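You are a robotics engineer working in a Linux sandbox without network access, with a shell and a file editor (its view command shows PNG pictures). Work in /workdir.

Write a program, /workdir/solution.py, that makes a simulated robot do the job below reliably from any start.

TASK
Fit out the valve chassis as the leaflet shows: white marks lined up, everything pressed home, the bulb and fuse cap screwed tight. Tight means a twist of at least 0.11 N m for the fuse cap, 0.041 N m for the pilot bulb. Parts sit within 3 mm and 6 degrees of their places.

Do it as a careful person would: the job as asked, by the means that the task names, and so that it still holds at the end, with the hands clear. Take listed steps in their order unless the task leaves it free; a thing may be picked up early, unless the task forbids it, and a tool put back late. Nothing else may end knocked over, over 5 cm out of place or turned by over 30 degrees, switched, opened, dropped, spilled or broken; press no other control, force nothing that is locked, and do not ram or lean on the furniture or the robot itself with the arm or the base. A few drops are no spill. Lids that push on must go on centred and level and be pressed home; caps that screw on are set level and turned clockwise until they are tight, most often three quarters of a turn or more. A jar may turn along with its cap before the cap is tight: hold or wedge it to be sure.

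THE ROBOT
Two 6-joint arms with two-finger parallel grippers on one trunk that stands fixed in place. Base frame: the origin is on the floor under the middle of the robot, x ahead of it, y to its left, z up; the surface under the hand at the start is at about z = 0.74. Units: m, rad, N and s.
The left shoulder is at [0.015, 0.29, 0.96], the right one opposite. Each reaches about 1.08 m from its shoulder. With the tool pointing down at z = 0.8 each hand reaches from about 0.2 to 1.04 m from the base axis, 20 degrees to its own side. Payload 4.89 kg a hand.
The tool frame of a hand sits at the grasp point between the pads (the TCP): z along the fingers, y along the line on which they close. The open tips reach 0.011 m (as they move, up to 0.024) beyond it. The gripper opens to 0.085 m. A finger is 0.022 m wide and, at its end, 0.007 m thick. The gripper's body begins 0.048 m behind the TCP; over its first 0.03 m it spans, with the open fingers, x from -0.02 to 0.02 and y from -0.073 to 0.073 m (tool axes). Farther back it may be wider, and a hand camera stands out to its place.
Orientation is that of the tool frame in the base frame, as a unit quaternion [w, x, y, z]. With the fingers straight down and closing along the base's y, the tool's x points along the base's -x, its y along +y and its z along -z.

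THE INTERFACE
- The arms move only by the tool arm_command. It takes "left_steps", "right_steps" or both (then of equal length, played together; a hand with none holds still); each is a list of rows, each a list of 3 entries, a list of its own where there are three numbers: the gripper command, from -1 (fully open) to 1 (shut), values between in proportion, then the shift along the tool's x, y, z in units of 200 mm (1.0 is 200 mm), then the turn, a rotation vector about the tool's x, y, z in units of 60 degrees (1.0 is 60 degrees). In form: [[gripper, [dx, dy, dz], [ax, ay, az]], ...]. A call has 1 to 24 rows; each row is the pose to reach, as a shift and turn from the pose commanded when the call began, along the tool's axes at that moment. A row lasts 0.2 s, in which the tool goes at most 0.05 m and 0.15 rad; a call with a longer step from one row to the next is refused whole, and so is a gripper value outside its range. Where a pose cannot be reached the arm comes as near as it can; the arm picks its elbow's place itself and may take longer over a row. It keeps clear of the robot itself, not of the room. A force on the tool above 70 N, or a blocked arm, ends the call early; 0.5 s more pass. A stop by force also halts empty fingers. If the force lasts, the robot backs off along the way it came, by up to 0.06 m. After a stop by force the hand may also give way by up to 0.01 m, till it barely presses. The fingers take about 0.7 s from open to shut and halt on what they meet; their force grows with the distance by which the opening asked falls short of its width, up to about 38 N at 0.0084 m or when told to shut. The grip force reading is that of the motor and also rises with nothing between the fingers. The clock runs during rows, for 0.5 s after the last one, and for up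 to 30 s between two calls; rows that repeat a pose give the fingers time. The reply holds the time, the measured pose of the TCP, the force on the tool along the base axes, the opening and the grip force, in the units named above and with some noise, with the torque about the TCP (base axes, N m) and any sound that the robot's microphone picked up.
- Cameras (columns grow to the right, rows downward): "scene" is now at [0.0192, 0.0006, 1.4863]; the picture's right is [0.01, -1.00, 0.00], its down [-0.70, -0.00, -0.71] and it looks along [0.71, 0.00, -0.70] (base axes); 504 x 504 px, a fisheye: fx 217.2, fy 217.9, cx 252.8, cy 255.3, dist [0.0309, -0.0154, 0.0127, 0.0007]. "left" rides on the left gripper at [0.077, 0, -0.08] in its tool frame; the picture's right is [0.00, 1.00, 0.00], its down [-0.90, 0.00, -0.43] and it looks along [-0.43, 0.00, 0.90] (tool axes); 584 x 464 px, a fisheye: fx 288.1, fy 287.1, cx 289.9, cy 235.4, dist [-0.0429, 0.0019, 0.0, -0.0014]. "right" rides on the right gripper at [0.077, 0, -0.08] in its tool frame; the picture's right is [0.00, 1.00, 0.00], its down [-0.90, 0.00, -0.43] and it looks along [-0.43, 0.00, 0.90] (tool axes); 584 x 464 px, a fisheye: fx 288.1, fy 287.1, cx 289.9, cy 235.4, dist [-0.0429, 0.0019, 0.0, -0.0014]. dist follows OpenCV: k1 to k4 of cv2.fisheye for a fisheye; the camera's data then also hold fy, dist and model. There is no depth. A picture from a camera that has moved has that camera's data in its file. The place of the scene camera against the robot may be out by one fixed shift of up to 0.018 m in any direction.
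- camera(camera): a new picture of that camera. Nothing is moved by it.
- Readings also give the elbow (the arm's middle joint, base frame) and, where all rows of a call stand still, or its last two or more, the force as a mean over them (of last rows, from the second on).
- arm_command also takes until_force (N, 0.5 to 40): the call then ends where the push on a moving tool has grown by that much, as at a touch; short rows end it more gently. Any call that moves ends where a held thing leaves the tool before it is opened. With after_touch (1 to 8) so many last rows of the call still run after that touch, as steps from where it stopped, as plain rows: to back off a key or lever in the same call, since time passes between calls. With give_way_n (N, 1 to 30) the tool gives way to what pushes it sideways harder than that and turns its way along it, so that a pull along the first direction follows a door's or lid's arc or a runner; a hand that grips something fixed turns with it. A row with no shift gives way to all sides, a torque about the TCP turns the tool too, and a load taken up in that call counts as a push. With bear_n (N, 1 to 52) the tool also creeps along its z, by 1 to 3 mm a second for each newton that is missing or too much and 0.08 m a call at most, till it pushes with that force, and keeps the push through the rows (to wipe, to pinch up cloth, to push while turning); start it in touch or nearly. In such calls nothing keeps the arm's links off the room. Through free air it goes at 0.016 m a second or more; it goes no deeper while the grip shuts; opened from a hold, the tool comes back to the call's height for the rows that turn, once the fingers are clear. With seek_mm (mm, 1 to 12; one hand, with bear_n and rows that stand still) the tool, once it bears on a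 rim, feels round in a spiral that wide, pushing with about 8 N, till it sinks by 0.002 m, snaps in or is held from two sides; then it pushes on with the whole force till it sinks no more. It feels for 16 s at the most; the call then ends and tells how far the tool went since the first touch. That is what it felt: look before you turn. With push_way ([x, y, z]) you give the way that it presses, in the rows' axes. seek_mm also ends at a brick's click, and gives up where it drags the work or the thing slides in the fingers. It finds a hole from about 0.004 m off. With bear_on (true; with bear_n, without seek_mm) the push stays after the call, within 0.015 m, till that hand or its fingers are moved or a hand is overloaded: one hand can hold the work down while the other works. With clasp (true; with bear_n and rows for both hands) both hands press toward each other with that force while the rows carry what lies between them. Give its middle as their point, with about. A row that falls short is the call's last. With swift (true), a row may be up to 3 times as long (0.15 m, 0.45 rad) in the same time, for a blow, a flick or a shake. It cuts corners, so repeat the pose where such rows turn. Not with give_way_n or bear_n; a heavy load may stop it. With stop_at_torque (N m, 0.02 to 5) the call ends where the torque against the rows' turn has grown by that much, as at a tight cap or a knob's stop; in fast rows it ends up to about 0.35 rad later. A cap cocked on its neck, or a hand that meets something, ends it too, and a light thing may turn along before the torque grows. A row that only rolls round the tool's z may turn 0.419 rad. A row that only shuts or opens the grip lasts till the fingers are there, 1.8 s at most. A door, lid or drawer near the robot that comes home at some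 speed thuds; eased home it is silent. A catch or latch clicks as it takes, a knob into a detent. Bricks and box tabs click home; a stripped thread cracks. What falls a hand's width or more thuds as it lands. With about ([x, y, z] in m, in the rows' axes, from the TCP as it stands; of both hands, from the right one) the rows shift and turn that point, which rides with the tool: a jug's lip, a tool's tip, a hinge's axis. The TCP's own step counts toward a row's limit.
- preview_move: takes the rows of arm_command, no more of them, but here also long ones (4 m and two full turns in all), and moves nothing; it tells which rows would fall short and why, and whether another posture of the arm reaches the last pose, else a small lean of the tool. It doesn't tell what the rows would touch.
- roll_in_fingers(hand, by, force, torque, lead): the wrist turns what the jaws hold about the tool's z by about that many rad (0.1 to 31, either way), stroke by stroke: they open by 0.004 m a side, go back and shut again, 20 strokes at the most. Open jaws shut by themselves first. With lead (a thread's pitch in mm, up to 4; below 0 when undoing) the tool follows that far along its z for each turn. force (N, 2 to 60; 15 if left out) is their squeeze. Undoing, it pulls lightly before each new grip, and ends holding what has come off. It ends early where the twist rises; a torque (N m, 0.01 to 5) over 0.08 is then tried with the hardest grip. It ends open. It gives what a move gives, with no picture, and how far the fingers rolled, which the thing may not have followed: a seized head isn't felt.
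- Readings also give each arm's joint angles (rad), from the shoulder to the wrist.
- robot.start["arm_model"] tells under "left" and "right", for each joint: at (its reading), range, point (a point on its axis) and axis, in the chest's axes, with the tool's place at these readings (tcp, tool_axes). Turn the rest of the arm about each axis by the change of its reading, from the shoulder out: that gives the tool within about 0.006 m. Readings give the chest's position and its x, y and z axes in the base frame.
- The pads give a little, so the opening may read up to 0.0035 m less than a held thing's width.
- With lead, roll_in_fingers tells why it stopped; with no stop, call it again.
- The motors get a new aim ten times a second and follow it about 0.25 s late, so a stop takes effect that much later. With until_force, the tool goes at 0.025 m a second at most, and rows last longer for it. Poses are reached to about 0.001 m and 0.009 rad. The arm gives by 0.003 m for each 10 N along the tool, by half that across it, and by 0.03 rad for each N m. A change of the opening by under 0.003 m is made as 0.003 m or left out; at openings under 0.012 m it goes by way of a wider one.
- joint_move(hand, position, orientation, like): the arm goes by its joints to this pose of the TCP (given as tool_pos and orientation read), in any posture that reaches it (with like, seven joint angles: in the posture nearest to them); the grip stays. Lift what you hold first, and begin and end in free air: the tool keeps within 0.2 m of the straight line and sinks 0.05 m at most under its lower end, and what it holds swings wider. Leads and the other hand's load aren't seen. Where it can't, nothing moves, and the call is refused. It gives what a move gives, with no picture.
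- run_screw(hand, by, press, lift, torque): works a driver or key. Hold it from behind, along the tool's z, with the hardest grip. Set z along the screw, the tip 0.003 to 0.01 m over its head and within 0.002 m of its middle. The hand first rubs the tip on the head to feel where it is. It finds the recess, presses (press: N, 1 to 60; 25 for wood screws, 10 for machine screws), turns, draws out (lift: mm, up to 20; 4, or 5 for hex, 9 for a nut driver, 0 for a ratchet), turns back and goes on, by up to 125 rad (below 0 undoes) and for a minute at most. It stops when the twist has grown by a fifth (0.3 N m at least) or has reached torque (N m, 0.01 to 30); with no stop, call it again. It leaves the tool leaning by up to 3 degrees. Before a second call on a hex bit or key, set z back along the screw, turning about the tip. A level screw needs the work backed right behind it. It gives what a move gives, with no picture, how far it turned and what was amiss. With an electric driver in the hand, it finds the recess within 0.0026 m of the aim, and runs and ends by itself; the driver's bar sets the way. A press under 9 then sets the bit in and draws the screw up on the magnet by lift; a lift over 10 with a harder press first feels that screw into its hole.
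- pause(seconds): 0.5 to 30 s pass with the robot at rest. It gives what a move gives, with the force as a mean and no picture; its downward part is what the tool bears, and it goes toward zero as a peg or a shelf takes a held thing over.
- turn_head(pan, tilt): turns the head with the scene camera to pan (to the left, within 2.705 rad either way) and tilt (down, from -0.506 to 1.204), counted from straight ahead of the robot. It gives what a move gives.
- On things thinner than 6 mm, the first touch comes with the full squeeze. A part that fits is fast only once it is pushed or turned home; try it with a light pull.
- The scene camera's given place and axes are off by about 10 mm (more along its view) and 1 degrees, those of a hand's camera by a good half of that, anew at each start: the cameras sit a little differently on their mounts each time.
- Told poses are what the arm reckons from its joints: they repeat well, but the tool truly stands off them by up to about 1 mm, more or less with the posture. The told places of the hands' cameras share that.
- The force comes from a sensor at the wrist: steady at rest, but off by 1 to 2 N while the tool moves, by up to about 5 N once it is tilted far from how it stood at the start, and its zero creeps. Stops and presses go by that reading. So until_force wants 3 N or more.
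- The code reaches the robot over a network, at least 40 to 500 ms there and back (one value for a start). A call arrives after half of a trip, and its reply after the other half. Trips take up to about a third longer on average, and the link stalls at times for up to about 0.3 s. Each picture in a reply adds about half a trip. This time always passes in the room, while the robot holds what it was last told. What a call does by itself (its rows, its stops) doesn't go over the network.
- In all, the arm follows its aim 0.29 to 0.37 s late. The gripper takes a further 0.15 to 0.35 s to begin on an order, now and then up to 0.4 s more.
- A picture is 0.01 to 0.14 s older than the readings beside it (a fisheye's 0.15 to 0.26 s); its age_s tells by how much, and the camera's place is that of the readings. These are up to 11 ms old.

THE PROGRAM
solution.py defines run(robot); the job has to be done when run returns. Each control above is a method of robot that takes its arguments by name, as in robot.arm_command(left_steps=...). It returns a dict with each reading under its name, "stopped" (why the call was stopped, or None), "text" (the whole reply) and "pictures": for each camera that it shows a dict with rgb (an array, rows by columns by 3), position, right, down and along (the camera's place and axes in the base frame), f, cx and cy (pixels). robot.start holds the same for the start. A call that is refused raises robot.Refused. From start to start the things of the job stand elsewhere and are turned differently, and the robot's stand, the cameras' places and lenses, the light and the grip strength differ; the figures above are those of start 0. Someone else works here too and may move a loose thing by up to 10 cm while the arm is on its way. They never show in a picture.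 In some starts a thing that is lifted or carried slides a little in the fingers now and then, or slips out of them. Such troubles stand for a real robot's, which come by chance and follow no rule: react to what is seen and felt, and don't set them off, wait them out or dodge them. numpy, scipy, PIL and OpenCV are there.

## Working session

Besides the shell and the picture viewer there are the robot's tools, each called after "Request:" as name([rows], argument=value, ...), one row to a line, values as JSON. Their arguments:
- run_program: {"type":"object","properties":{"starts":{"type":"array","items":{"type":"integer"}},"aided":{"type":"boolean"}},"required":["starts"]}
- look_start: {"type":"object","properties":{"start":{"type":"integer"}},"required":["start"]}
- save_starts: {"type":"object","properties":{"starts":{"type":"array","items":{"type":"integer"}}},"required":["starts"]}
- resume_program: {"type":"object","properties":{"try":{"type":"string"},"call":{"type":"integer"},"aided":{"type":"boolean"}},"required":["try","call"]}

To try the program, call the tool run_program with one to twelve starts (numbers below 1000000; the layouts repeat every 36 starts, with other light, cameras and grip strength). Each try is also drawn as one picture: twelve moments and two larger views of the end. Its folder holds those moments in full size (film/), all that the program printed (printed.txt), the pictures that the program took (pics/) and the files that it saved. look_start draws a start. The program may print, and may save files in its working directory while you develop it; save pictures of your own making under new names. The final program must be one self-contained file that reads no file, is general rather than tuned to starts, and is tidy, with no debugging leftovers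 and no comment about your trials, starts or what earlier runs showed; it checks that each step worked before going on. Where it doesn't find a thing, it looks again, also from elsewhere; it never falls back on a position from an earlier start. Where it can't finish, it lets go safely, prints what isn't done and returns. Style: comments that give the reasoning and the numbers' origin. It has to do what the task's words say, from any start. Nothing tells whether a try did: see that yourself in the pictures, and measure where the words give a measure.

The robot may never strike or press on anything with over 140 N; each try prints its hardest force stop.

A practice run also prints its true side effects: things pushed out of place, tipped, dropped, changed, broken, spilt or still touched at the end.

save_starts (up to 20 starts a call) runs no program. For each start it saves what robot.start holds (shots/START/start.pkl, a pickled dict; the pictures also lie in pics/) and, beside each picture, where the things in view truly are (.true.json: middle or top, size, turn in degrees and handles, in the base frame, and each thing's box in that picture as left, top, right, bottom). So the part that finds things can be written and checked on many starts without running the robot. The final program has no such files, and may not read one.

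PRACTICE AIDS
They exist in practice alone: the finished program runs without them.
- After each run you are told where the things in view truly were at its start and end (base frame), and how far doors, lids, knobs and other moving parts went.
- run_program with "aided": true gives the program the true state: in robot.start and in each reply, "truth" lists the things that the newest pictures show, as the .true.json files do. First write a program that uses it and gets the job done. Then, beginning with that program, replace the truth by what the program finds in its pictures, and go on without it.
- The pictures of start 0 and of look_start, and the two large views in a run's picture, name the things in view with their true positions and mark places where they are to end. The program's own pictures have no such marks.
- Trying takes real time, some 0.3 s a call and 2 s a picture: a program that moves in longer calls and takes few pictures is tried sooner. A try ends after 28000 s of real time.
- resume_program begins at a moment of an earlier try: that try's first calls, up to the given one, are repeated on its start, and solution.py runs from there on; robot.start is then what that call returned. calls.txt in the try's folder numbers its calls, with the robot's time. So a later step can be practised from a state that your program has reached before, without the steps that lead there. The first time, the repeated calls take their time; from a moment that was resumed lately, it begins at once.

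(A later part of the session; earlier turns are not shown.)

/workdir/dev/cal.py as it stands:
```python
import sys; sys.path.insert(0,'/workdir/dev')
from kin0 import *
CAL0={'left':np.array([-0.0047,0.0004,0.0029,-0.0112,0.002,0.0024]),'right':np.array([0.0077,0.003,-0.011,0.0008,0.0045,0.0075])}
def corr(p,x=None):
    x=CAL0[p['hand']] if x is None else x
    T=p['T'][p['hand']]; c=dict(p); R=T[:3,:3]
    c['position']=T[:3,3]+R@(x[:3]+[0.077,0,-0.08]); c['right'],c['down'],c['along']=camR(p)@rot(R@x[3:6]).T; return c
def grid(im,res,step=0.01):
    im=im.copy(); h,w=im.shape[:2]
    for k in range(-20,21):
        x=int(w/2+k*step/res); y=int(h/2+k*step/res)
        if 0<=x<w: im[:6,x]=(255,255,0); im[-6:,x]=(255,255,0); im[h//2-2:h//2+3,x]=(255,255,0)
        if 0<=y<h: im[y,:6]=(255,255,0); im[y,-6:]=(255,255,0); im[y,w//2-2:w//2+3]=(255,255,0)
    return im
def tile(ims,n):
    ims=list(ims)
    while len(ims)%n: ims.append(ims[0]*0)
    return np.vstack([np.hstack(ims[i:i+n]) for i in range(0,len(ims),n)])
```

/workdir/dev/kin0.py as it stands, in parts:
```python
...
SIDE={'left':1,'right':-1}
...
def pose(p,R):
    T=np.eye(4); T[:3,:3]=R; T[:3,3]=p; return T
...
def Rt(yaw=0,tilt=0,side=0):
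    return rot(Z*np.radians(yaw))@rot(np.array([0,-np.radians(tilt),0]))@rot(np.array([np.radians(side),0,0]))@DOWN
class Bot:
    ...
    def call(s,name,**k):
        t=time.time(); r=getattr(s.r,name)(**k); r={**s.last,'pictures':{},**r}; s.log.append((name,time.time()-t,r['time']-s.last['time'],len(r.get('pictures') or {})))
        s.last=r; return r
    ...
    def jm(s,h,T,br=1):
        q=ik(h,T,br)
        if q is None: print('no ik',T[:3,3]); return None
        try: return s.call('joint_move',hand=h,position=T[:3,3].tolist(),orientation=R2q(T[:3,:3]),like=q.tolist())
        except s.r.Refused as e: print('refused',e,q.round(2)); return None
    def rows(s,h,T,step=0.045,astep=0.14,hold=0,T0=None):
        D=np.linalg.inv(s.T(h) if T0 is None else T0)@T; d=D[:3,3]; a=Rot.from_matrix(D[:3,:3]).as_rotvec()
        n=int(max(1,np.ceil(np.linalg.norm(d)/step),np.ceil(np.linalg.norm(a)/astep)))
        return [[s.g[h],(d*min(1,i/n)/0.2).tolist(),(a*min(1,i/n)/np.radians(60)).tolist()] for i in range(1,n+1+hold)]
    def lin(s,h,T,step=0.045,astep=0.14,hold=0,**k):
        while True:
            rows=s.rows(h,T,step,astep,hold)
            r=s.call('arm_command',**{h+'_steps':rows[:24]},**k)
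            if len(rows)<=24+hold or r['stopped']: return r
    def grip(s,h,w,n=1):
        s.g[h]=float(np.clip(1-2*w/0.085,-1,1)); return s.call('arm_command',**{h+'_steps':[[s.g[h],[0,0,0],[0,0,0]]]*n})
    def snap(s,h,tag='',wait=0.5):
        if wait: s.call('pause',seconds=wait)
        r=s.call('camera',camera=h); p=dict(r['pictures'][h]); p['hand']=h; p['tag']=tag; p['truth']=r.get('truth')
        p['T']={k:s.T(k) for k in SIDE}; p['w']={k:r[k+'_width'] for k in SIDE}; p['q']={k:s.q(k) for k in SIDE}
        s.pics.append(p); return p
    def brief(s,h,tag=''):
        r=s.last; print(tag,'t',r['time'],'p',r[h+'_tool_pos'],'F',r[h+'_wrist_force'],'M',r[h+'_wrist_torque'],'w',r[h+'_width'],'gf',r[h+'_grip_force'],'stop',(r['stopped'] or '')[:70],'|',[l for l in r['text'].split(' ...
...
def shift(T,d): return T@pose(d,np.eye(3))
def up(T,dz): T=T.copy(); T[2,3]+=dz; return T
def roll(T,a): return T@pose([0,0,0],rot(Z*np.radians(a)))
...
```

Request:
resume_program(try="runs/008_start0", call=69, aided=true)

```text
start 0: the program ran to its end; ended at 161 s after 34 calls; force stops 0; side effects: none; picture: runs/009_start0/film.png
truly, at the start (base frame, m): valve chassis middle [0.783, -0.07, 0.787], turned -90.0 degrees; long fuse middle [0.707, -0.318, 0.76], turned -90.0 degrees; rectifier valve middle [0.944, 0.36, 0.758], turned 177.0 degrees; smoothing capacitor middle [0.656, 0.335, 0.755], turned 133.0 degrees; output valve middle [0.624, 0.24, 0.755], turned 124.0 degrees; output valve middle [0.926, -0.069, 0.755], turned 142.0 degrees; small valve middle [0.761, 0.385, 0.754], turned -72.0 degrees; small valve middle [0.623, 0.14, 0.754], turned -70.0 degrees; small valve middle [0.617, 0.042, 0.754], turned 48.0 degrees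; coil module middle [0.925, 0.229, 0.756], turned 70.0 degrees; coil module middle [0.932, 0.096, 0.756], turned 123.0 degrees; screening can middle [0.644, -0.154, 0.759], turned -68.0 degrees; screening can middle [0.65, -0.355, 0.759], turned 72.0 degrees; screening can middle [0.709, -0.439, 0.775], turned -14.0 degrees; pilot bulb middle [0.756, -0.265, 0.746], turned -2.0 degrees; fuse cap middle [0.926, -0.123, 0.75], turned -156.0 degrees
truly, at the end (base frame, m): valve chassis middle [0.783, -0.07, 0.787], turned -90.0 degrees; long fuse middle [0.707, -0.318, 0.76], turned -90.0 degrees; rectifier valve middle [0.944, 0.36, 0.758], turned 177.0 degrees; smoothing capacitor middle [0.656, 0.335, 0.755], turned 133.0 degrees; output valve middle [0.624, 0.24, 0.755], turned 124.0 degrees; output valve middle [0.926, -0.069, 0.755], turned 142.0 degrees; small valve middle [0.761, 0.385, 0.754], turned -72.0 degrees; small valve middle [0.783, -0.07, 0.819], turned -90.0 degrees; small valve middle [0.617, 0.042, 0.754], turned 48.0 degrees; coil module middle [0.925, 0.229, 0.756], turned 70.0 degrees; coil module middle [0.932, 0.096, 0.756], turned 123.0 degrees; screening can middle [0.644, -0.154, 0.759], turned -68.0 degrees; screening can middle [0.65, -0.355, 0.759], turned 72.0 degrees; screening can middle [0.709, -0.439, 0.775], turned -14.0 degrees; pilot bulb middle [0.756, -0.265, 0.746], turned -2.0 degrees; fuse cap middle [0.926, -0.123, 0.75], turned -156.0 degrees
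35, -0.0693, 0.8718]
[0.7821, -0.0705, 0.8807] [0.7822, -0.0705, 0.8807]
[0.7834, -0.0703, 0.8718] [0.7832, -0.0703, 0.8717]
(0.0027, 0, 15) t 127.6 p [0.7863, -0.0696, 0.8677] F [0.1, -0.6, 1.6] M [0.12, 0.0, 0.01] w 0.0256 gf 37.8 stop stopped in row 4 (right hand): the force on the tool changed by as muc | []
   depth -0.0002
(0.0027, 0.001, 15) t 131.4 p [0.7865, -0.069, 0.8676] F [-0.7, -0.8, 0.7] M [0.12, -0.1, 0.03] w 0.0256 gf 37.5 stop stopped in row 4 (right hand): the force on the tool changed by as muc | []
   depth -0.0001
(0.0017, 0, 15) t 135.5 p [0.7843, -0.0695, 0.8639] F [-0.9, -0.3, 0.7] M [0.08, -0.09, 0.02] w 0.0256 gf 37.5 stop stopped in row 5 (right hand): the force on the tool changed by as muc | []
   depth 0.0036
(0.0027, 0, 25) t 139.8 p [0.7848, -0.0694, 0.8657] F [-1.4, -0.4, 0.0] M [0.1, -0.1, 0.01] w 0.0256 gf 37.9 stop stopped in row 5 (right hand): the force on the tool changed by as muc | []
   depth 0.0018
(0.0027, 0, 45) t 144.4 p [0.785, -0.0693, 0.8662] F [-1.3, -0.5, 1.5] M [0.09, -0.07, 0.02] w 0.0256 gf 37.8 stop stopped in row 4 (right hand): the force on the tool changed by as muc | []
   depth 0.0013
touch t 148.9 p [0.7829, -0.0685, 0.8668] F [0.2, -1.2, 1.3] M [0.09, -0.14, 0.04] w 0.0256 gf 38.1 stop stopped in row 4 (right hand): the force on the tool changed by as muc | []
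seek t 152.9 p [0.7853, -0.0689, 0.8536] F [0.3, -1.6, 2.5] M [0.19, -0.06, 0.01] w 0.0256 gf 37.9 stop stopped in row 2 (right hand): it sank and bears again, or is held fro | ['the right tool went since the first touch: [0.0018, 0.0001, -0.0099]', 'heard: snap']
bear t 155.4 p [0.7858, -0.0691, 0.8527] F [-7.3, -5.6, 42.7] M [0.12, 0.16, 0.03] w 0.0256 gf 37.9 stop  | []
pull t 156.9 p [0.7859, -0.0691, 0.8527] F [-5.2, -4.6, 31.7] M [0.17, 0.02, 0.03] w 0.0256 gf 38.0 stop  | []
open t 159.2 p [0.7859, -0.0691, 0.8527] F [-0.5, -1.0, 0.6] M [0.13, -0.08, 0.01] w 0.0405 gf 0.1 stop  | []
[{'name': 'small valve', 'centre': [0.761, 0.385, 0.754], 'size': [0.029, 0.029, 0.076], 'yaw': -72.0, 'tilt': 92, 'foot_top_z': [0.735, 0.773]}, {'name': 'small valve', 'centre': [0.783, -0.07, 0.819], 'size': [0.029, 0.029, 0.076], 'yaw': -90.0, 'tilt': 0, 'foot_top_z': [0.781, 0.857]}, {'name': 'small valve', 'centre': [0.617, 0.042, 0.754], 'size': [0.029, 0.029, 0.076], 'yaw': 48.0, 'tilt': 92, 'foot_top_z': [0.735, 0.773]}]
camera 2 wall,sim,pics [1.15 0.   1.  ]
pause 5 wall,sim,pics [1.84 1.22 0.  ]
arm_command 27 wall,sim,pics [2.28 1.54 0.  ]
```

```bash
cd /workdir; cat > solution.py <<'EOF'
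import sys; sys.path.insert(0,'/workdir/dev')
from cal import *
def run(robot):
    b=Bot(robot); b.g['right']=1.0; h='right'
    S=np.array([0.783,-0.07,0.7945]); z0=S[2]+0.073+0.004
    for yaw in (60,40,32,28,25,22,19,15):
        T=pose([S[0],S[1]+0.002,z0],Rt(yaw)); b.lin(h,T,hold=1); b.lin(h,up(T,-0.02),step=0.003,until_force=4)
        r=b.call('arm_command',right_steps=[[1,[0,0,0],[0,0,0]]]*2,bear_n=20,seek_mm=5); b.brief(h,'seek %d'%(yaw-15))
        if 'snap' in r['text'].split('heard')[-1] and 'heard' in r['text']: break
        b.lin(h,up(b.T(h),0.015),step=0.005)
    print(r['text'][-600:])
    b.call('pause',seconds=0.5); b.brief(h,'rest')
    b.lin(h,up(b.T(h),0.006),step=0.002,until_force=6); b.brief(h,'pull')
    b.grip(h,0.04); b.brief(h,'open'); b.lin(h,up(b.T(h),0.05),hold=1); b.snap(h,'after',0); print([t for t in b.last['truth'] if t['name']=='small valve'][1])
EOF
```

```text
(no output)
```

Request:
resume_program(try="runs/008_start0", call=69, aided=true)

```text
start 0: the program ran to its end; ended at 284 s after 37 calls; force stops 0; side effects: none; picture: runs/010_start0/film.png
truly, at the start (base frame, m): valve chassis middle [0.783, -0.07, 0.787], turned -90.0 degrees; long fuse middle [0.707, -0.318, 0.76], turned -90.0 degrees; rectifier valve middle [0.944, 0.36, 0.758], turned 177.0 degrees; smoothing capacitor middle [0.656, 0.335, 0.755], turned 133.0 degrees; output valve middle [0.624, 0.24, 0.755], turned 124.0 degrees; output valve middle [0.926, -0.069, 0.755], turned 142.0 degrees; small valve middle [0.761, 0.385, 0.754], turned -72.0 degrees; small valve middle [0.623, 0.14, 0.754], turned -70.0 degrees; small valve middle [0.617, 0.042, 0.754], turned 48.0 degrees; coil module middle [0.925, 0.229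, 0.756], turned 70.0 degrees; coil module middle [0.932, 0.096, 0.756], turned 123.0 degrees; screening can middle [0.644, -0.154, 0.759], turned -68.0 degrees; screening can middle [0.65, -0.355, 0.759], turned 72.0 degrees; screening can middle [0.709, -0.439, 0.775], turned -14.0 degrees; pilot bulb middle [0.756, -0.265, 0.746], turned -2.0 degrees; fuse cap middle [0.926, -0.123, 0.75], turned -156.0 degrees
truly, at the end (base frame, m): valve chassis middle [0.783, -0.07, 0.787], turned -90.0 degrees; long fuse middle [0.707, -0.318, 0.76], turned -90.0 degrees; rectifier valve middle [0.944, 0.36, 0.758], turned 177.0 degrees; smoothing capacitor middle [0.656, 0.335, 0.755], turned 133.0 degrees; output valve middle [0.624, 0.24, 0.755], turned 124.0 degrees; output valve middle [0.926, -0.069, 0.755], turned 142.0 degrees; small valve middle [0.761, 0.385, 0.754], turned -72.0 degrees; small valve middle [0.746, -0.102, 0.794], turned 108.0 degrees; small valve middle [0.617, 0.042, 0.754], turned 48.0 degrees; coil module middle [0.925, 0.229, 0.756], turned 70.0 degrees; coil module middle [0.932, 0.096, 0.756], turned 123.0 degrees; screening can middle [0.644, -0.154, 0.759], turned -68.0 degrees; screening can middle [0.65, -0.355, 0.759], turned 72.0 degrees; screening can middle [0.709, -0.439, 0.775], turned -14.0 degrees; pilot bulb middle [0.756, -0.265, 0.746], turned -2.0 degrees; bulb hood middle [0.896, -0.35, 0.75], turned 179.0 degrees
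14, 0.18, 0.03] w 0.0256 gf 37.7 stop  | ['the right tool went since the first touch: [-0.0029, -0.0041, -0.0016]']
seek 17 t 179.6 p [0.7802, -0.0728, 0.864] F [3.2, 2.7, 7.5] M [0.49, -0.32, 0.01] w 0.0256 gf 37.6 stop  | ['the right tool went since the first touch: [-0.003, -0.0047, -0.0025]']
seek 13 t 201.6 p [0.779, -0.0719, 0.864] F [-0.3, 6.2, 7.8] M [0.56, -0.01, 0.0] w 0.0256 gf 38.0 stop  | ['the right tool went since the first touch: [-0.004, -0.0039, -0.0025]']
seek 10 t 223.7 p [0.7783, -0.0703, 0.8633] F [-1.7, -12.3, 7.8] M [-0.62, 0.01, -0.03] w 0.0256 gf 38.1 stop  | ['the right tool went since the first touch: [-0.0046, -0.0026, -0.0027]']
seek 7 t 243.0 p [0.7792, -0.0697, 0.8598] F [1.4, -0.3, 2.2] M [0.09, 0.08, 0.01] w 0.0256 gf 38.5 stop stopped in row 2 (right hand): it sank and bears again, or is held fro | ['the right tool went since the first touch: [-0.004, -0.0018, -0.0062]']
seek 4 t 262.7 p [0.7807, -0.0694, 0.8589] F [1.9, 0.8, 1.8] M [0.01, 0.06, 0.0] w 0.0256 gf 37.6 stop stopped in row 2 (right hand): it sank and bears again, or is held fro | ['the right tool went since the first touch: [-0.0023, -0.0017, -0.0071]']
seek 0 t 276.6 p [0.7816, -0.0691, 0.8575] F [1.5, -0.2, 2.2] M [0.12, 0.07, 0.02] w 0.0256 gf 38.1 stop stopped in row 2 (right hand): it sank and bears again, or is held fro | ['the right tool went since the first touch: [-0.0016, -0.0011, -0.0083]']
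1, -2.54, 8.51]
right_wrist_torque: [0.12, 0.07, 0.02]
right_width: 0.0256
right_grip_force: 38.1
right_joint angles: [0.288, 0.88, 0.0, 1.025, 1.878, 1.58, 0.04]
right_elbow: [0.3721, -0.3201, 1.2312]
right joints allow a turn about the tool's z of: [2.967, -2.967]
the right tool went since the first touch: [-0.0016, -0.0011, -0.0083]
chest position: [0.0002, -0.0001, 0.9602]
chest axes: [[1.0, 0.0, 0.0], [0.0, 1.0, 0.0], [0.0, 0.0, 1.0]]
head pan, tilt: [0.005, 0.778]
stopped in row 2 (right hand): it sank and bears again, or is held from two sides; the commanded pose is now the measured one
rest t 279.3 p [0.7813, -0.0692, 0.8721] F [0.3, -0.6, -0.6] M [0.1, 0.05, 0.0] w 0.0256 gf 37.5 stop  | []
pull t 280.8 p [0.7817, -0.069, 0.8783] F [-0.3, -0.9, -0.3] M [0.14, -0.04, -0.02] w 0.0256 gf 38.0 stop  | []
open t 282.2 p [0.7817, -0.069, 0.8784] F [-0.7, -0.8, -0.5] M [0.12, -0.09, -0.02] w 0.0405 gf 0.1 stop  | []
{'name': 'small valve', 'centre': [0.746, -0.102, 0.794], 'size': [0.029, 0.029, 0.076], 'yaw': 108.0, 'tilt': 92, 'foot_top_z': [0.773, 0.816]}
```

```bash
cd /workdir; cut -c1-260 runs/010_start0/printed.txt | head -12
```

```text
seek 45 t 134.9 p [0.7844, -0.0643, 0.8654] F [5.3, -2.0, 7.6] M [0.06, -0.41, 0.06] w 0.0256 gf 37.8 stop  | ['the right tool went since the first touch: [0.0004, 0.0044, -0.0006]']
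seek 25 t 157.5 p [0.7811, -0.0722, 0.8644] F [-2.5, -0.9, 5.3] M [0.14, 0.18, 0.03] w 0.0256 gf 37.7 stop  | ['the right tool went since the first touch: [-0.0029, -0.0041, -0.0016]']
seek 17 t 179.6 p [0.7802, -0.0728, 0.864] F [3.2, 2.7, 7.5] M [0.49, -0.32, 0.01] w 0.0256 gf 37.6 stop  | ['the right tool went since the first touch: [-0.003, -0.0047, -0.0025]']
seek 13 t 201.6 p [0.779, -0.0719, 0.864] F [-0.3, 6.2, 7.8] M [0.56, -0.01, 0.0] w 0.0256 gf 38.0 stop  | ['the right tool went since the first touch: [-0.004, -0.0039, -0.0025]']
seek 10 t 223.7 p [0.7783, -0.0703, 0.8633] F [-1.7, -12.3, 7.8] M [-0.62, 0.01, -0.03] w 0.0256 gf 38.1 stop  | ['the right tool went since the first touch: [-0.0046, -0.0026, -0.0027]']
seek 7 t 243.0 p [0.7792, -0.0697, 0.8598] F [1.4, -0.3, 2.2] M [0.09, 0.08, 0.01] w 0.0256 gf 38.5 stop stopped in row 2 (right hand): it sank and bears again, or is held fro | ['the right tool went since the first touch: [-0.004, -0.0018, -0.0062]']
seek 4 t 262.7 p [0.7807, -0.0694, 0.8589] F [1.9, 0.8, 1.8] M [0.01, 0.06, 0.0] w 0.0256 gf 37.6 stop stopped in row 2 (right hand): it sank and bears again, or is held fro | ['the right tool went since the first touch: [-0.0023, -0.0017, -0.0071]']
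seek 0 t 276.6 p [0.7816, -0.0691, 0.8575] F [1.5, -0.2, 2.2] M [0.12, 0.07, 0.02] w 0.0256 gf 38.1 stop stopped in row 2 (right hand): it sank and bears again, or is held fro | ['the right tool went since the first touch: [-0.0016, -0.0011, -0.0083]']
1, -2.54, 8.51]
right_wrist_torque: [0.12, 0.07, 0.02]
right_width: 0.0256
right_grip_force: 38.1
```

```bash
cd /workdir
python3 -c "
import sys; sys.path.insert(0,'dev')
from cal import *
for s in (0,1,5,8):
  P=pickle.load(open(f'runs/006_start{s}/pics.pkl','rb'))
  for h in SIDE:
    o=[]
    for p in P:
        if p['hand']!=h: continue
        im=p['rgb'].reshape(-1,3).astype(float); m=(im[:,2]>1.35*im[:,0])&(im[:,2]>40)&(im[:,1]>1.1*im[:,0])&(im[:,1]<0.85*im[:,2])
        c=np.median(im[m],0); o.append('%d/%.2f/%.2f'%(c[1],c[0]/c[1],c[2]/c[1]))
    print(s,h,' '.join(o))
  a,b=P[-3]['rgb'].astype(float),P[-2]['rgb'].astype(float); print('settle',cv2.phaseCorrelate(a[:280,100:480,1],b[:280,100:480,1])[0],(P[-3]['T']['right']-P[-2]['T']['right'])[:3,3].round(4),a.mean(),b.mean(),(a-b).std())
"
cat > solution.py <<'EOF'
import sys; sys.path.insert(0,'/workdir/dev')
from cal import *
def run(robot):
    b=Bot(robot); h='right'
    C=pose([0.78,-0.07,0.9],Rt()); b.jm(h,C)
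    def go(T,hold=0,tag=''):
        nonlocal C
        b.call('arm_command',right_steps=b.rows(h,T,hold=hold,T0=C)); C=T
        print(tag,((b.T(h)-T)[:3,3]*1000).round(1),np.degrees(Rot.from_matrix(b.T(h)[:3,:3]@T[:3,:3].T).as_rotvec()).round(2))
    print(((b.T(h)-C)[:3,3]*1000).round(1))
    for i in range(4): go(C,tag='stay')
    for i in range(6): go(up(C,0.01*(-1)**i),tag='z10')
    for i in range(6): go(shift(C,[0.0003,0,0]),tag='x.3')
    for i in range(4): go(shift(C,[0.1*(-1)**i,0.05*(-1)**i,0]),tag='big')
    for i in range(3): go(roll(C,40),tag='roll')
    for i in range(3): go(up(C,-0.003),hold=2,tag='z3')
EOF
```

```text
0 left 87/0.78/1.29 84/0.79/1.27 81/0.79/1.27 76/0.76/1.29 72/0.76/1.31 81/0.80/1.28 75/0.76/1.29 85/0.79/1.28 80/0.80/1.27 81/0.80/1.27 85/0.79/1.26
0 right 84/0.76/1.30 100/0.77/1.26 94/0.78/1.28 86/0.77/1.30 90/0.76/1.30 97/0.77/1.29 76/0.75/1.30 87/0.78/1.29 88/0.77/1.27 84/0.79/1.27 96/0.78/1.26 89/0.78/1.27
settle (0.0026590183247208188, -0.030144157511728054) [0. 0. 0.] 100.16524833687608 93.25366699141867 5.929873752199856
1 left 88/0.82/1.20 80/0.82/1.21 82/0.80/1.22 73/0.79/1.23 74/0.80/1.23 86/0.81/1.21 79/0.80/1.22 99/0.82/1.21 79/0.81/1.22 80/0.81/1.21 77/0.82/1.21
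1 right 72/0.75/1.28 87/0.77/1.25 83/0.76/1.25 79/0.75/1.28 78/0.74/1.28 77/0.77/1.26 68/0.74/1.29 84/0.76/1.25 83/0.77/1.25 75/0.76/1.24 81/0.77/1.25 78/0.77/1.26
settle (-0.029576741287570485, 0.030622365618683034) [0.     0.0001 0.    ] 81.83189286136042 79.34373523854511 2.192654109063925
5 left 92/0.76/1.27 93/0.77/1.25 89/0.78/1.24 81/0.75/1.27 77/0.74/1.29 100/0.78/1.24 77/0.74/1.29 83/0.77/1.27 89/0.78/1.25 84/0.77/1.27 95/0.77/1.25
5 right 87/0.78/1.26 99/0.79/1.24 91/0.79/1.25 80/0.78/1.26 78/0.77/1.26 84/0.79/1.25 83/0.77/1.27 86/0.79/1.26 85/0.80/1.25 91/0.80/1.24 83/0.80/1.23 88/0.80/1.23
settle (0.005495387575393806, -0.0056061125251005706) [0. 0. 0.] 85.68807446661943 90.72313907258699 3.6688842653238316
8 left 83/0.76/1.30 84/0.76/1.29 77/0.75/1.30 75/0.75/1.31 69/0.74/1.30 87/0.76/1.29 73/0.73/1.32 72/0.75/1.29 79/0.78/1.28 83/0.77/1.28 68/0.75/1.28
8 right 88/0.77/1.28 95/0.77/1.27 85/0.76/1.28 77/0.77/1.29 80/0.75/1.29 88/0.77/1.28 79/0.75/1.29 92/0.78/1.28 100/0.80/1.25 82/0.78/1.27 86/0.78/1.26 86/0.78/1.26
settle (-0.03573234540050407, 0.0056862981438996485) [-0.0001  0.0001  0.    ] 88.05162818847425 88.15350682963313 3.084804555284193
```

Request:
run_program(starts=[0], aided=true)

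```text
start 0: the program ran to its end; ended at 36 s after 27 calls; force stops 0; side effects: none; picture: runs/011_start0/film.png
truly, at the start (base frame, m): valve chassis middle [0.783, -0.07, 0.787], turned -90.0 degrees; long fuse middle [0.707, -0.318, 0.76], turned -90.0 degrees; rectifier valve middle [0.944, 0.36, 0.758], turned 177.0 degrees; smoothing capacitor middle [0.656, 0.335, 0.755], turned 133.0 degrees; output valve middle [0.624, 0.24, 0.755], turned 124.0 degrees; output valve middle [0.926, -0.069, 0.755], turned 142.0 degrees; small valve middle [0.761, 0.385, 0.754], turned -72.0 degrees; small valve middle [0.623, 0.14, 0.754], turned -70.0 degrees; small valve middle [0.617, 0.042, 0.754], turned 48.0 degrees; coil module middle [0.925, 0.229, 0.756], turned 70.0 degrees; coil module middle [0.932, 0.096, 0.756], turned 123.0 degrees; screening can middle [0.644, -0.154, 0.759], turned -68.0 degrees; screening can middle [0.65, -0.355, 0.759], turned 72.0 degrees; screening can middle [0.709, -0.439, 0.775], turned -14.0 degrees; pilot bulb middle [0.756, -0.265, 0.746], turned -2.0 degrees; fuse cap middle [0.926, -0.123, 0.75], turned -156.0 degrees
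truly, at the end (base frame, m): valve chassis middle [0.783, -0.07, 0.787], turned -90.0 degrees; long fuse middle [0.707, -0.318, 0.76], turned -90.0 degrees; rectifier valve middle [0.944, 0.36, 0.758], turned 177.0 degrees; smoothing capacitor middle [0.656, 0.335, 0.755], turned 133.0 degrees; output valve middle [0.624, 0.24, 0.755], turned 124.0 degrees; output valve middle [0.926, -0.069, 0.755], turned 142.0 degrees; small valve middle [0.761, 0.385, 0.754], turned -72.0 degrees; small valve middle [0.623, 0.14, 0.754], turned -70.0 degrees; small valve middle [0.617, 0.042, 0.754], turned 48.0 degrees; coil module middle [0.925, 0.229, 0.756], turned 70.0 degrees; coil module middle [0.932, 0.096, 0.756], turned 123.0 degrees; screening can middle [0.644, -0.154, 0.759], turned -68.0 degrees; screening can middle [0.65, -0.355, 0.759], turned 72.0 degrees; screening can middle [0.709, -0.439, 0.775], turned -14.0 degrees; fuse cap middle [0.926, -0.123, 0.75], turned -156.0 degrees; bulb hood middle [0.896, -0.35, 0.75], turned 179.0 degrees
[0.  0.6 0.2]
stay [-0.2  0.3  0.2] [ 0.   -0.11  0.  ]
stay [-0.2  0.3  0.2] [ 0.   -0.11  0.  ]
stay [-0.2  0.3  0.2] [ 0.   -0.11  0.  ]
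stay [-0.2  0.3  0.2] [ 0.   -0.11  0.  ]
z10 [-0.2  0.1 -0.4] [ 0.   -0.11  0.  ]
z10 [ 0.1  0.3 -0.5] [0. 0. 0.]
z10 [-0.2  0.3  0. ] [ 0.   -0.11  0.  ]
z10 [0.  0.4 0.3] [0. 0. 0.]
z10 [-0.3  0.4 -0.4] [ 0.   -0.11  0.  ]
z10 [-0.2  0.3  0.3] [ 0.   -0.11  0.  ]
x.3 [ 0.3  0.3 -0.1] [ 0.   -0.11  0.  ]
x.3 [ 0.6  0.3 -0.1] [ 0.   -0.11  0.  ]
x.3 [-0.3  0.3 -0.2] [ 0.   -0.11  0.  ]
x.3 [-0.   0.2 -0.2] [ 0.   -0.11  0.  ]
x.3 [ 0.3  0.2 -0.2] [ 0.   -0.11  0.  ]
x.3 [ 0.6  0.2 -0.2] [ 0.   -0.11  0.  ]
big [-0.3 -0.2 -0.5] [-0.11 -0.23  0.  ]
big [-0.3 -0.2  0. ] [0.   0.11 0.  ]
big [-0.4  0.  -0.3] [-0.11 -0.23  0.  ]
big [-0.6  0.2 -0.1] [0.   0.11 0.  ]
roll [-0.5 -0.2 -0.1] [0.   0.   0.01]
roll [ 0.2 -0.2  0. ] [0.   0.   0.14]
roll [ 0.2 -0.1 -0.2] [ 0.1   0.06 -0.25]
z3 [0.2 0.  0. ] [ 0.1   0.06 -0.1 ]
z3 [-0.   0.3 -0.1] [ 0.1   0.06 -0.1 ]
z3 [ 0.1  0.  -0.1] [ 0.   0.  -0.1]
```

```bash
cd /workdir; ls; ls dev runs shots
```

```text
__pycache__
dev
lib.py
pics
runs
shots
solution.py
start0
tmp
dev:
__pycache__
ba0.py
cal.py
kin0.py

runs:
002_start1
003_start0
004_start0
005_start0
006_start0
006_start1
006_start2
006_start3
006_start4
006_start5
006_start6
006_start7
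006_start8
006_start9
007_start0
008_start0
009_start0
010_start0
011_start0

shots:
0
1
10
11
12
13
14
15
16
17
18
19
2
3
4
5
6
7
8
9
```

```bash
cd /workdir; cat lib.py; cat dev/kin0.py; cat dev/cal.py
```

```text
import numpy as np, cv2, json, pickle
from scipy.spatial.transform import Rotation as Rot
def q2R(q): return Rot.from_quat([q[1],q[2],q[3],q[0]]).as_matrix()
def R2q(R):
    x,y,z,w=Rot.from_matrix(R).as_quat(); return [float(w),float(x),float(y),float(z)]
def unit(v): v=np.asarray(v,float); return v/np.linalg.norm(v)
def camR(c): return np.array([c['right'],c['down'],c['along']],float)
def project(c,P):
    P=np.asarray(P,float); q=(P-np.asarray(c['position']))@camR(c).T
    r=np.hypot(q[...,0],q[...,1]); th=np.arctan2(r,q[...,2]); k=c['dist']; t2=th*th
    td=th*(1+t2*(k[0]+t2*(k[1]+t2*(k[2]+t2*k[3])))); s=td/np.maximum(r,1e-12)
    return np.stack([c['cx']+c['f']*q[...,0]*s,c['cy']+c['fy']*q[...,1]*s],-1)
def ray(c,uv):
    uv=np.asarray(uv,float); x=(uv[...,0]-c['cx'])/c['f']; y=(uv[...,1]-c['cy'])/c['fy']
    td=np.hypot(x,y); th=td.copy(); k=c['dist']
    for _ in range(12):
        t2=th*th; th=td/(1+t2*(k[0]+t2*(k[1]+t2*(k[2]+t2*k[3]))))
    s=np.sin(th)/np.maximum(td,1e-12)
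    return np.stack([x*s,y*s,np.cos(th)],-1)@camR(c)
def onplane(c,uv,z):
    d=ray(c,uv); p=np.asarray(c['position']); return p+d*((z-p[2])/d[...,2])[...,None]
def loadpic(base):
    c=json.load(open(base+'.json')); c['rgb']=cv2.imread(base+'.png')[...,::-1].copy(); return c
def planeview(c,o,ex,ey,w,h,res):
    u,v=np.meshgrid((np.arange(w)-w/2)*res,(np.arange(h)-h/2)*res)
    P=np.asarray(o)+u[...,None]*np.asarray(ex)+v[...,None]*np.asarray(ey)
    uv=project(c,P).astype(np.float32)
    return cv2.remap(c['rgb'],uv[...,0],uv[...,1],cv2.INTER_CUBIC)
def save(fn,rgb): cv2.imwrite(fn,np.ascontiguousarray(rgb[...,::-1]) if rgb.ndim==3 else rgb)
import sys, time, json, pickle
sys.path.insert(0,'/workdir')
from lib import *
SIDE={'left':1,'right':-1}
Z=np.array([0,0,1.])
def rot(v): return Rot.from_rotvec(v).as_matrix()
def pose(p,R):
    T=np.eye(4); T[:3,:3]=R; T[:3,3]=p; return T
DOWN=np.diag([-1.,1,-1])
def fk(h,q):
    s=SIDE[h]; phi=-s*q[0]; er=np.array([np.cos(phi),np.sin(phi),0]); el=np.array([-np.sin(phi),np.cos(phi),0])
    b=np.array([0.06,s*0.42,0.96]); a=q[1]+q[3]; psi=a-q[4]
    u=er*np.cos(psi)-Z*np.sin(psi); v=-(Z*np.cos(psi)+er*np.sin(psi))
    W=b+0.425*(np.sin(q[1])*er+np.cos(q[1])*Z)+0.392*(np.sin(a)*er+np.cos(a)*Z)-s*0.134*el+0.1*u
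    z=v*np.sin(q[5])-s*el*np.cos(q[5]); x=rot(-s*q[6]*z)@(-u)
    return pose(W+0.242*z,np.array([x,np.cross(z,x),z]).T)
def ik(h,T,br=1):
    s=SIDE[h]; z=T[:3,2]; W=T[:3,3]-0.242*z-np.array([0.06,s*0.42,0.96])
    phi=np.arctan2(W[1],W[0])+s*np.arcsin(0.134/np.hypot(W[0],W[1]))
    er=np.array([np.cos(phi),np.sin(phi),0]); el=np.array([-np.sin(phi),np.cos(phi),0])
    q5=br*np.arccos(np.clip(-s*z@el,-1,1)); v=(z+s*el*np.cos(q5))/np.sin(q5)
    psi=np.arctan2(-v@er,-v[2]); u=er*np.cos(psi)-Z*np.sin(psi)
    P=W-0.1*u; r,hh=P@er,P[2]; c=(r*r+hh*hh-0.425**2-0.392**2)/(2*0.425*0.392)
    if abs(c)>1: return None
    q3=np.arccos(c); q1=np.arctan2(r,hh)-np.arctan2(0.392*np.sin(q3),0.425+0.392*np.cos(q3))
    q4=(q1+q3-psi+1.3)%(2*np.pi)-1.3
    x=T[:3,0]; q6=-s*np.arctan2(np.cross(-u,x)@z,-u@x)
    return np.array([-s*phi,q1,0,q3,q4,q5,q6])
def Rt(yaw=0,tilt=0,side=0):
    return rot(Z*np.radians(yaw))@rot(np.array([0,-np.radians(tilt),0]))@rot(np.array([np.radians(side),0,0]))@DOWN
class Bot:
    def __init__(s,robot):
        s.r=robot; s.last=robot.start; s.log=[]; s.g={h:float(np.clip(1-2*s.last[h+'_width']/0.085,-1,1)) for h in SIDE}; s.pics=[]
    def call(s,name,**k):
        t=time.time(); r=getattr(s.r,name)(**k); r={**s.last,'pictures':{},**r}; s.log.append((name,time.time()-t,r['time']-s.last['time'],len(r.get('pictures') or {})))
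        s.last=r; return r
    def T(s,h): return pose(s.last[h+'_tool_pos'],q2R(s.last[h+'_orientation']))
    def q(s,h): return np.array(s.last[h+'_joint angles'])
    def F(s,h): return np.array(s.last[h+'_wrist_force'])
    def jm(s,h,T,br=1):
        q=ik(h,T,br)
        if q is None: print('no ik',T[:3,3]); return None
        try: return s.call('joint_move',hand=h,position=T[:3,3].tolist(),orientation=R2q(T[:3,:3]),like=q.tolist())
        except s.r.Refused as e: print('refused',e,q.round(2)); return None
    def rows(s,h,T,step=0.045,astep=0.14,hold=0,T0=None):
        D=np.linalg.inv(s.T(h) if T0 is None else T0)@T; d=D[:3,3]; a=Rot.from_matrix(D[:3,:3]).as_rotvec()
        n=int(max(1,np.ceil(np.linalg.norm(d)/step),np.ceil(np.linalg.norm(a)/astep)))
        return [[s.g[h],(d*min(1,i/n)/0.2).tolist(),(a*min(1,i/n)/np.radians(60)).tolist()] for i in range(1,n+1+hold)]
    def lin(s,h,T,step=0.045,astep=0.14,hold=0,**k):
        while True:
            rows=s.rows(h,T,step,astep,hold)
            r=s.call('arm_command',**{h+'_steps':rows[:24]},**k)
            if len(rows)<=24+hold or r['stopped']: return r
    def grip(s,h,w,n=1):
        s.g[h]=float(np.clip(1-2*w/0.085,-1,1)); return s.call('arm_command',**{h+'_steps':[[s.g[h],[0,0,0],[0,0,0]]]*n})
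    def snap(s,h,tag='',wait=0.5):
        if wait: s.call('pause',seconds=wait)
        r=s.call('camera',camera=h); p=dict(r['pictures'][h]); p['hand']=h; p['tag']=tag; p['truth']=r.get('truth')
        p['T']={k:s.T(k) for k in SIDE}; p['w']={k:r[k+'_width'] for k in SIDE}; p['q']={k:s.q(k) for k in SIDE}
        s.pics.append(p); return p
    def brief(s,h,tag=''):
        r=s.last; print(tag,'t',r['time'],'p',r[h+'_tool_pos'],'F',r[h+'_wrist_force'],'M',r[h+'_wrist_torque'],'w',r[h+'_width'],'gf',r[h+'_grip_force'],'stop',(r['stopped'] or '')[:70],'|',[l for l in r['text'].split('\n') if not l.startswith(('time','left_','right_','chest','head pan','stopped in')) and 'joints allow' not in l])
    def done(s):
        pickle.dump(s.pics,open('pics.pkl','wb'))
        for n in set(l[0] for l in s.log):
            L=np.array([l[1:] for l in s.log if l[0]==n]); print(n,len(L),'wall,sim,pics',L.mean(0).round(2))
def camat(cam,R): return pose(np.array(cam)-R@np.array([0.077,0,-0.08]),R)
def tipreach(w): return 0.011+np.sqrt(0.0575**2-(0.037-(0.085-w)/2)**2)-0.044
def frame(z,x):
    z=unit(z); x=unit(np.array(x,float)-z*(z@x)); return np.array([x,np.cross(z,x),z]).T
def shift(T,d): return T@pose(d,np.eye(3))
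def up(T,dz): T=T.copy(); T[2,3]+=dz; return T
def roll(T,a): return T@pose([0,0,0],rot(Z*np.radians(a)))
def lookat(cam,target,xh):
    al=unit(np.array(target)-cam); M=frame(al,xh); L=frame([-0.4307,0,0.9025],[1,0,0]); return camat(cam,M@L.T)
def pick(b,h,c,ang,off,w,zt=0.742,tilt=0):
    a=np.array([np.cos(np.radians(ang)),np.sin(np.radians(ang)),0]); R=frame(-Z,-a); p=np.array([c[0],c[1],zt+tipreach(w)])+a*off
    T=pose(p,R); b.jm(h,up(T,0.12)); b.grip(h,w+0.016); b.lin(h,up(T,0.02)); b.lin(h,T,step=0.01); b.brief(h,'down'); b.grip(h,0); b.brief(h,'shut')
    b.lin(h,up(T,0.12),step=0.03); b.brief(h,'lifted'); return c[2]-p[2]
def handover(b,A,B,dz,dtop,w,beta,depth=0.003,rollB=None,H=(0.64,0.0,0.95)):
    s=SIDE[A]; a=unit([0,-s,1]); RA=rot(a*np.radians(beta))@frame([0,-s,-1],-a)
    b.jm(A,pose(H,RA)); TA=b.T(A); a=-TA[:3,0]; top=(TA@[0,0,dz,1])[:3]+a*dtop
    T=pose(top-a*depth,frame(-a,TA[:3,1]))
    if rollB is not None: T=roll(T,rollB)
    print('qB',ik(B,T).round(2))
    b.jm(B,shift(T,[0,0,-0.12])); b.grip(B,w+0.02); b.lin(B,shift(T,[0,0,-0.03])); b.lin(B,T,step=0.015,hold=1); b.brief(B,'B at'); b.grip(B,0); b.brief(B,'B shut'); b.brief(A,'A')
    b.grip(A,0.06); b.lin(A,shift(b.T(A),[0,0,-0.08])); b.brief(B,'alone')
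def probe(b,h,T,down,f=6,tag=''):
    b.lin(h,T,hold=1); b.lin(h,up(T,-down),step=0.003,until_force=f); b.brief(h,tag); z=b.T(h)[2,3]; b.lin(h,T); return z
import sys; sys.path.insert(0,'/workdir/dev')
from kin0 import *
CAL0={'left':np.array([-0.0047,0.0004,0.0029,-0.0112,0.002,0.0024]),'right':np.array([0.0077,0.003,-0.011,0.0008,0.0045,0.0075])}
def corr(p,x=None):
    x=CAL0[p['hand']] if x is None else x
    T=p['T'][p['hand']]; c=dict(p); R=T[:3,:3]
    c['position']=T[:3,3]+R@(x[:3]+[0.077,0,-0.08]); c['right'],c['down'],c['along']=camR(p)@rot(R@x[3:6]).T; return c
def grid(im,res,step=0.01):
    im=im.copy(); h,w=im.shape[:2]
    for k in range(-20,21):
        x=int(w/2+k*step/res); y=int(h/2+k*step/res)
        if 0<=x<w: im[:6,x]=(255,255,0); im[-6:,x]=(255,255,0); im[h//2-2:h//2+3,x]=(255,255,0)
        if 0<=y<h: im[y,:6]=(255,255,0); im[y,-6:]=(255,255,0); im[y,w//2-2:w//2+3]=(255,255,0)
    return im
def tile(ims,n):
    ims=list(ims)
    while len(ims)%n: ims.append(ims[0]*0)
    return np.vstack([np.hstack(ims[i:i+n]) for i in range(0,len(ims),n)])
```

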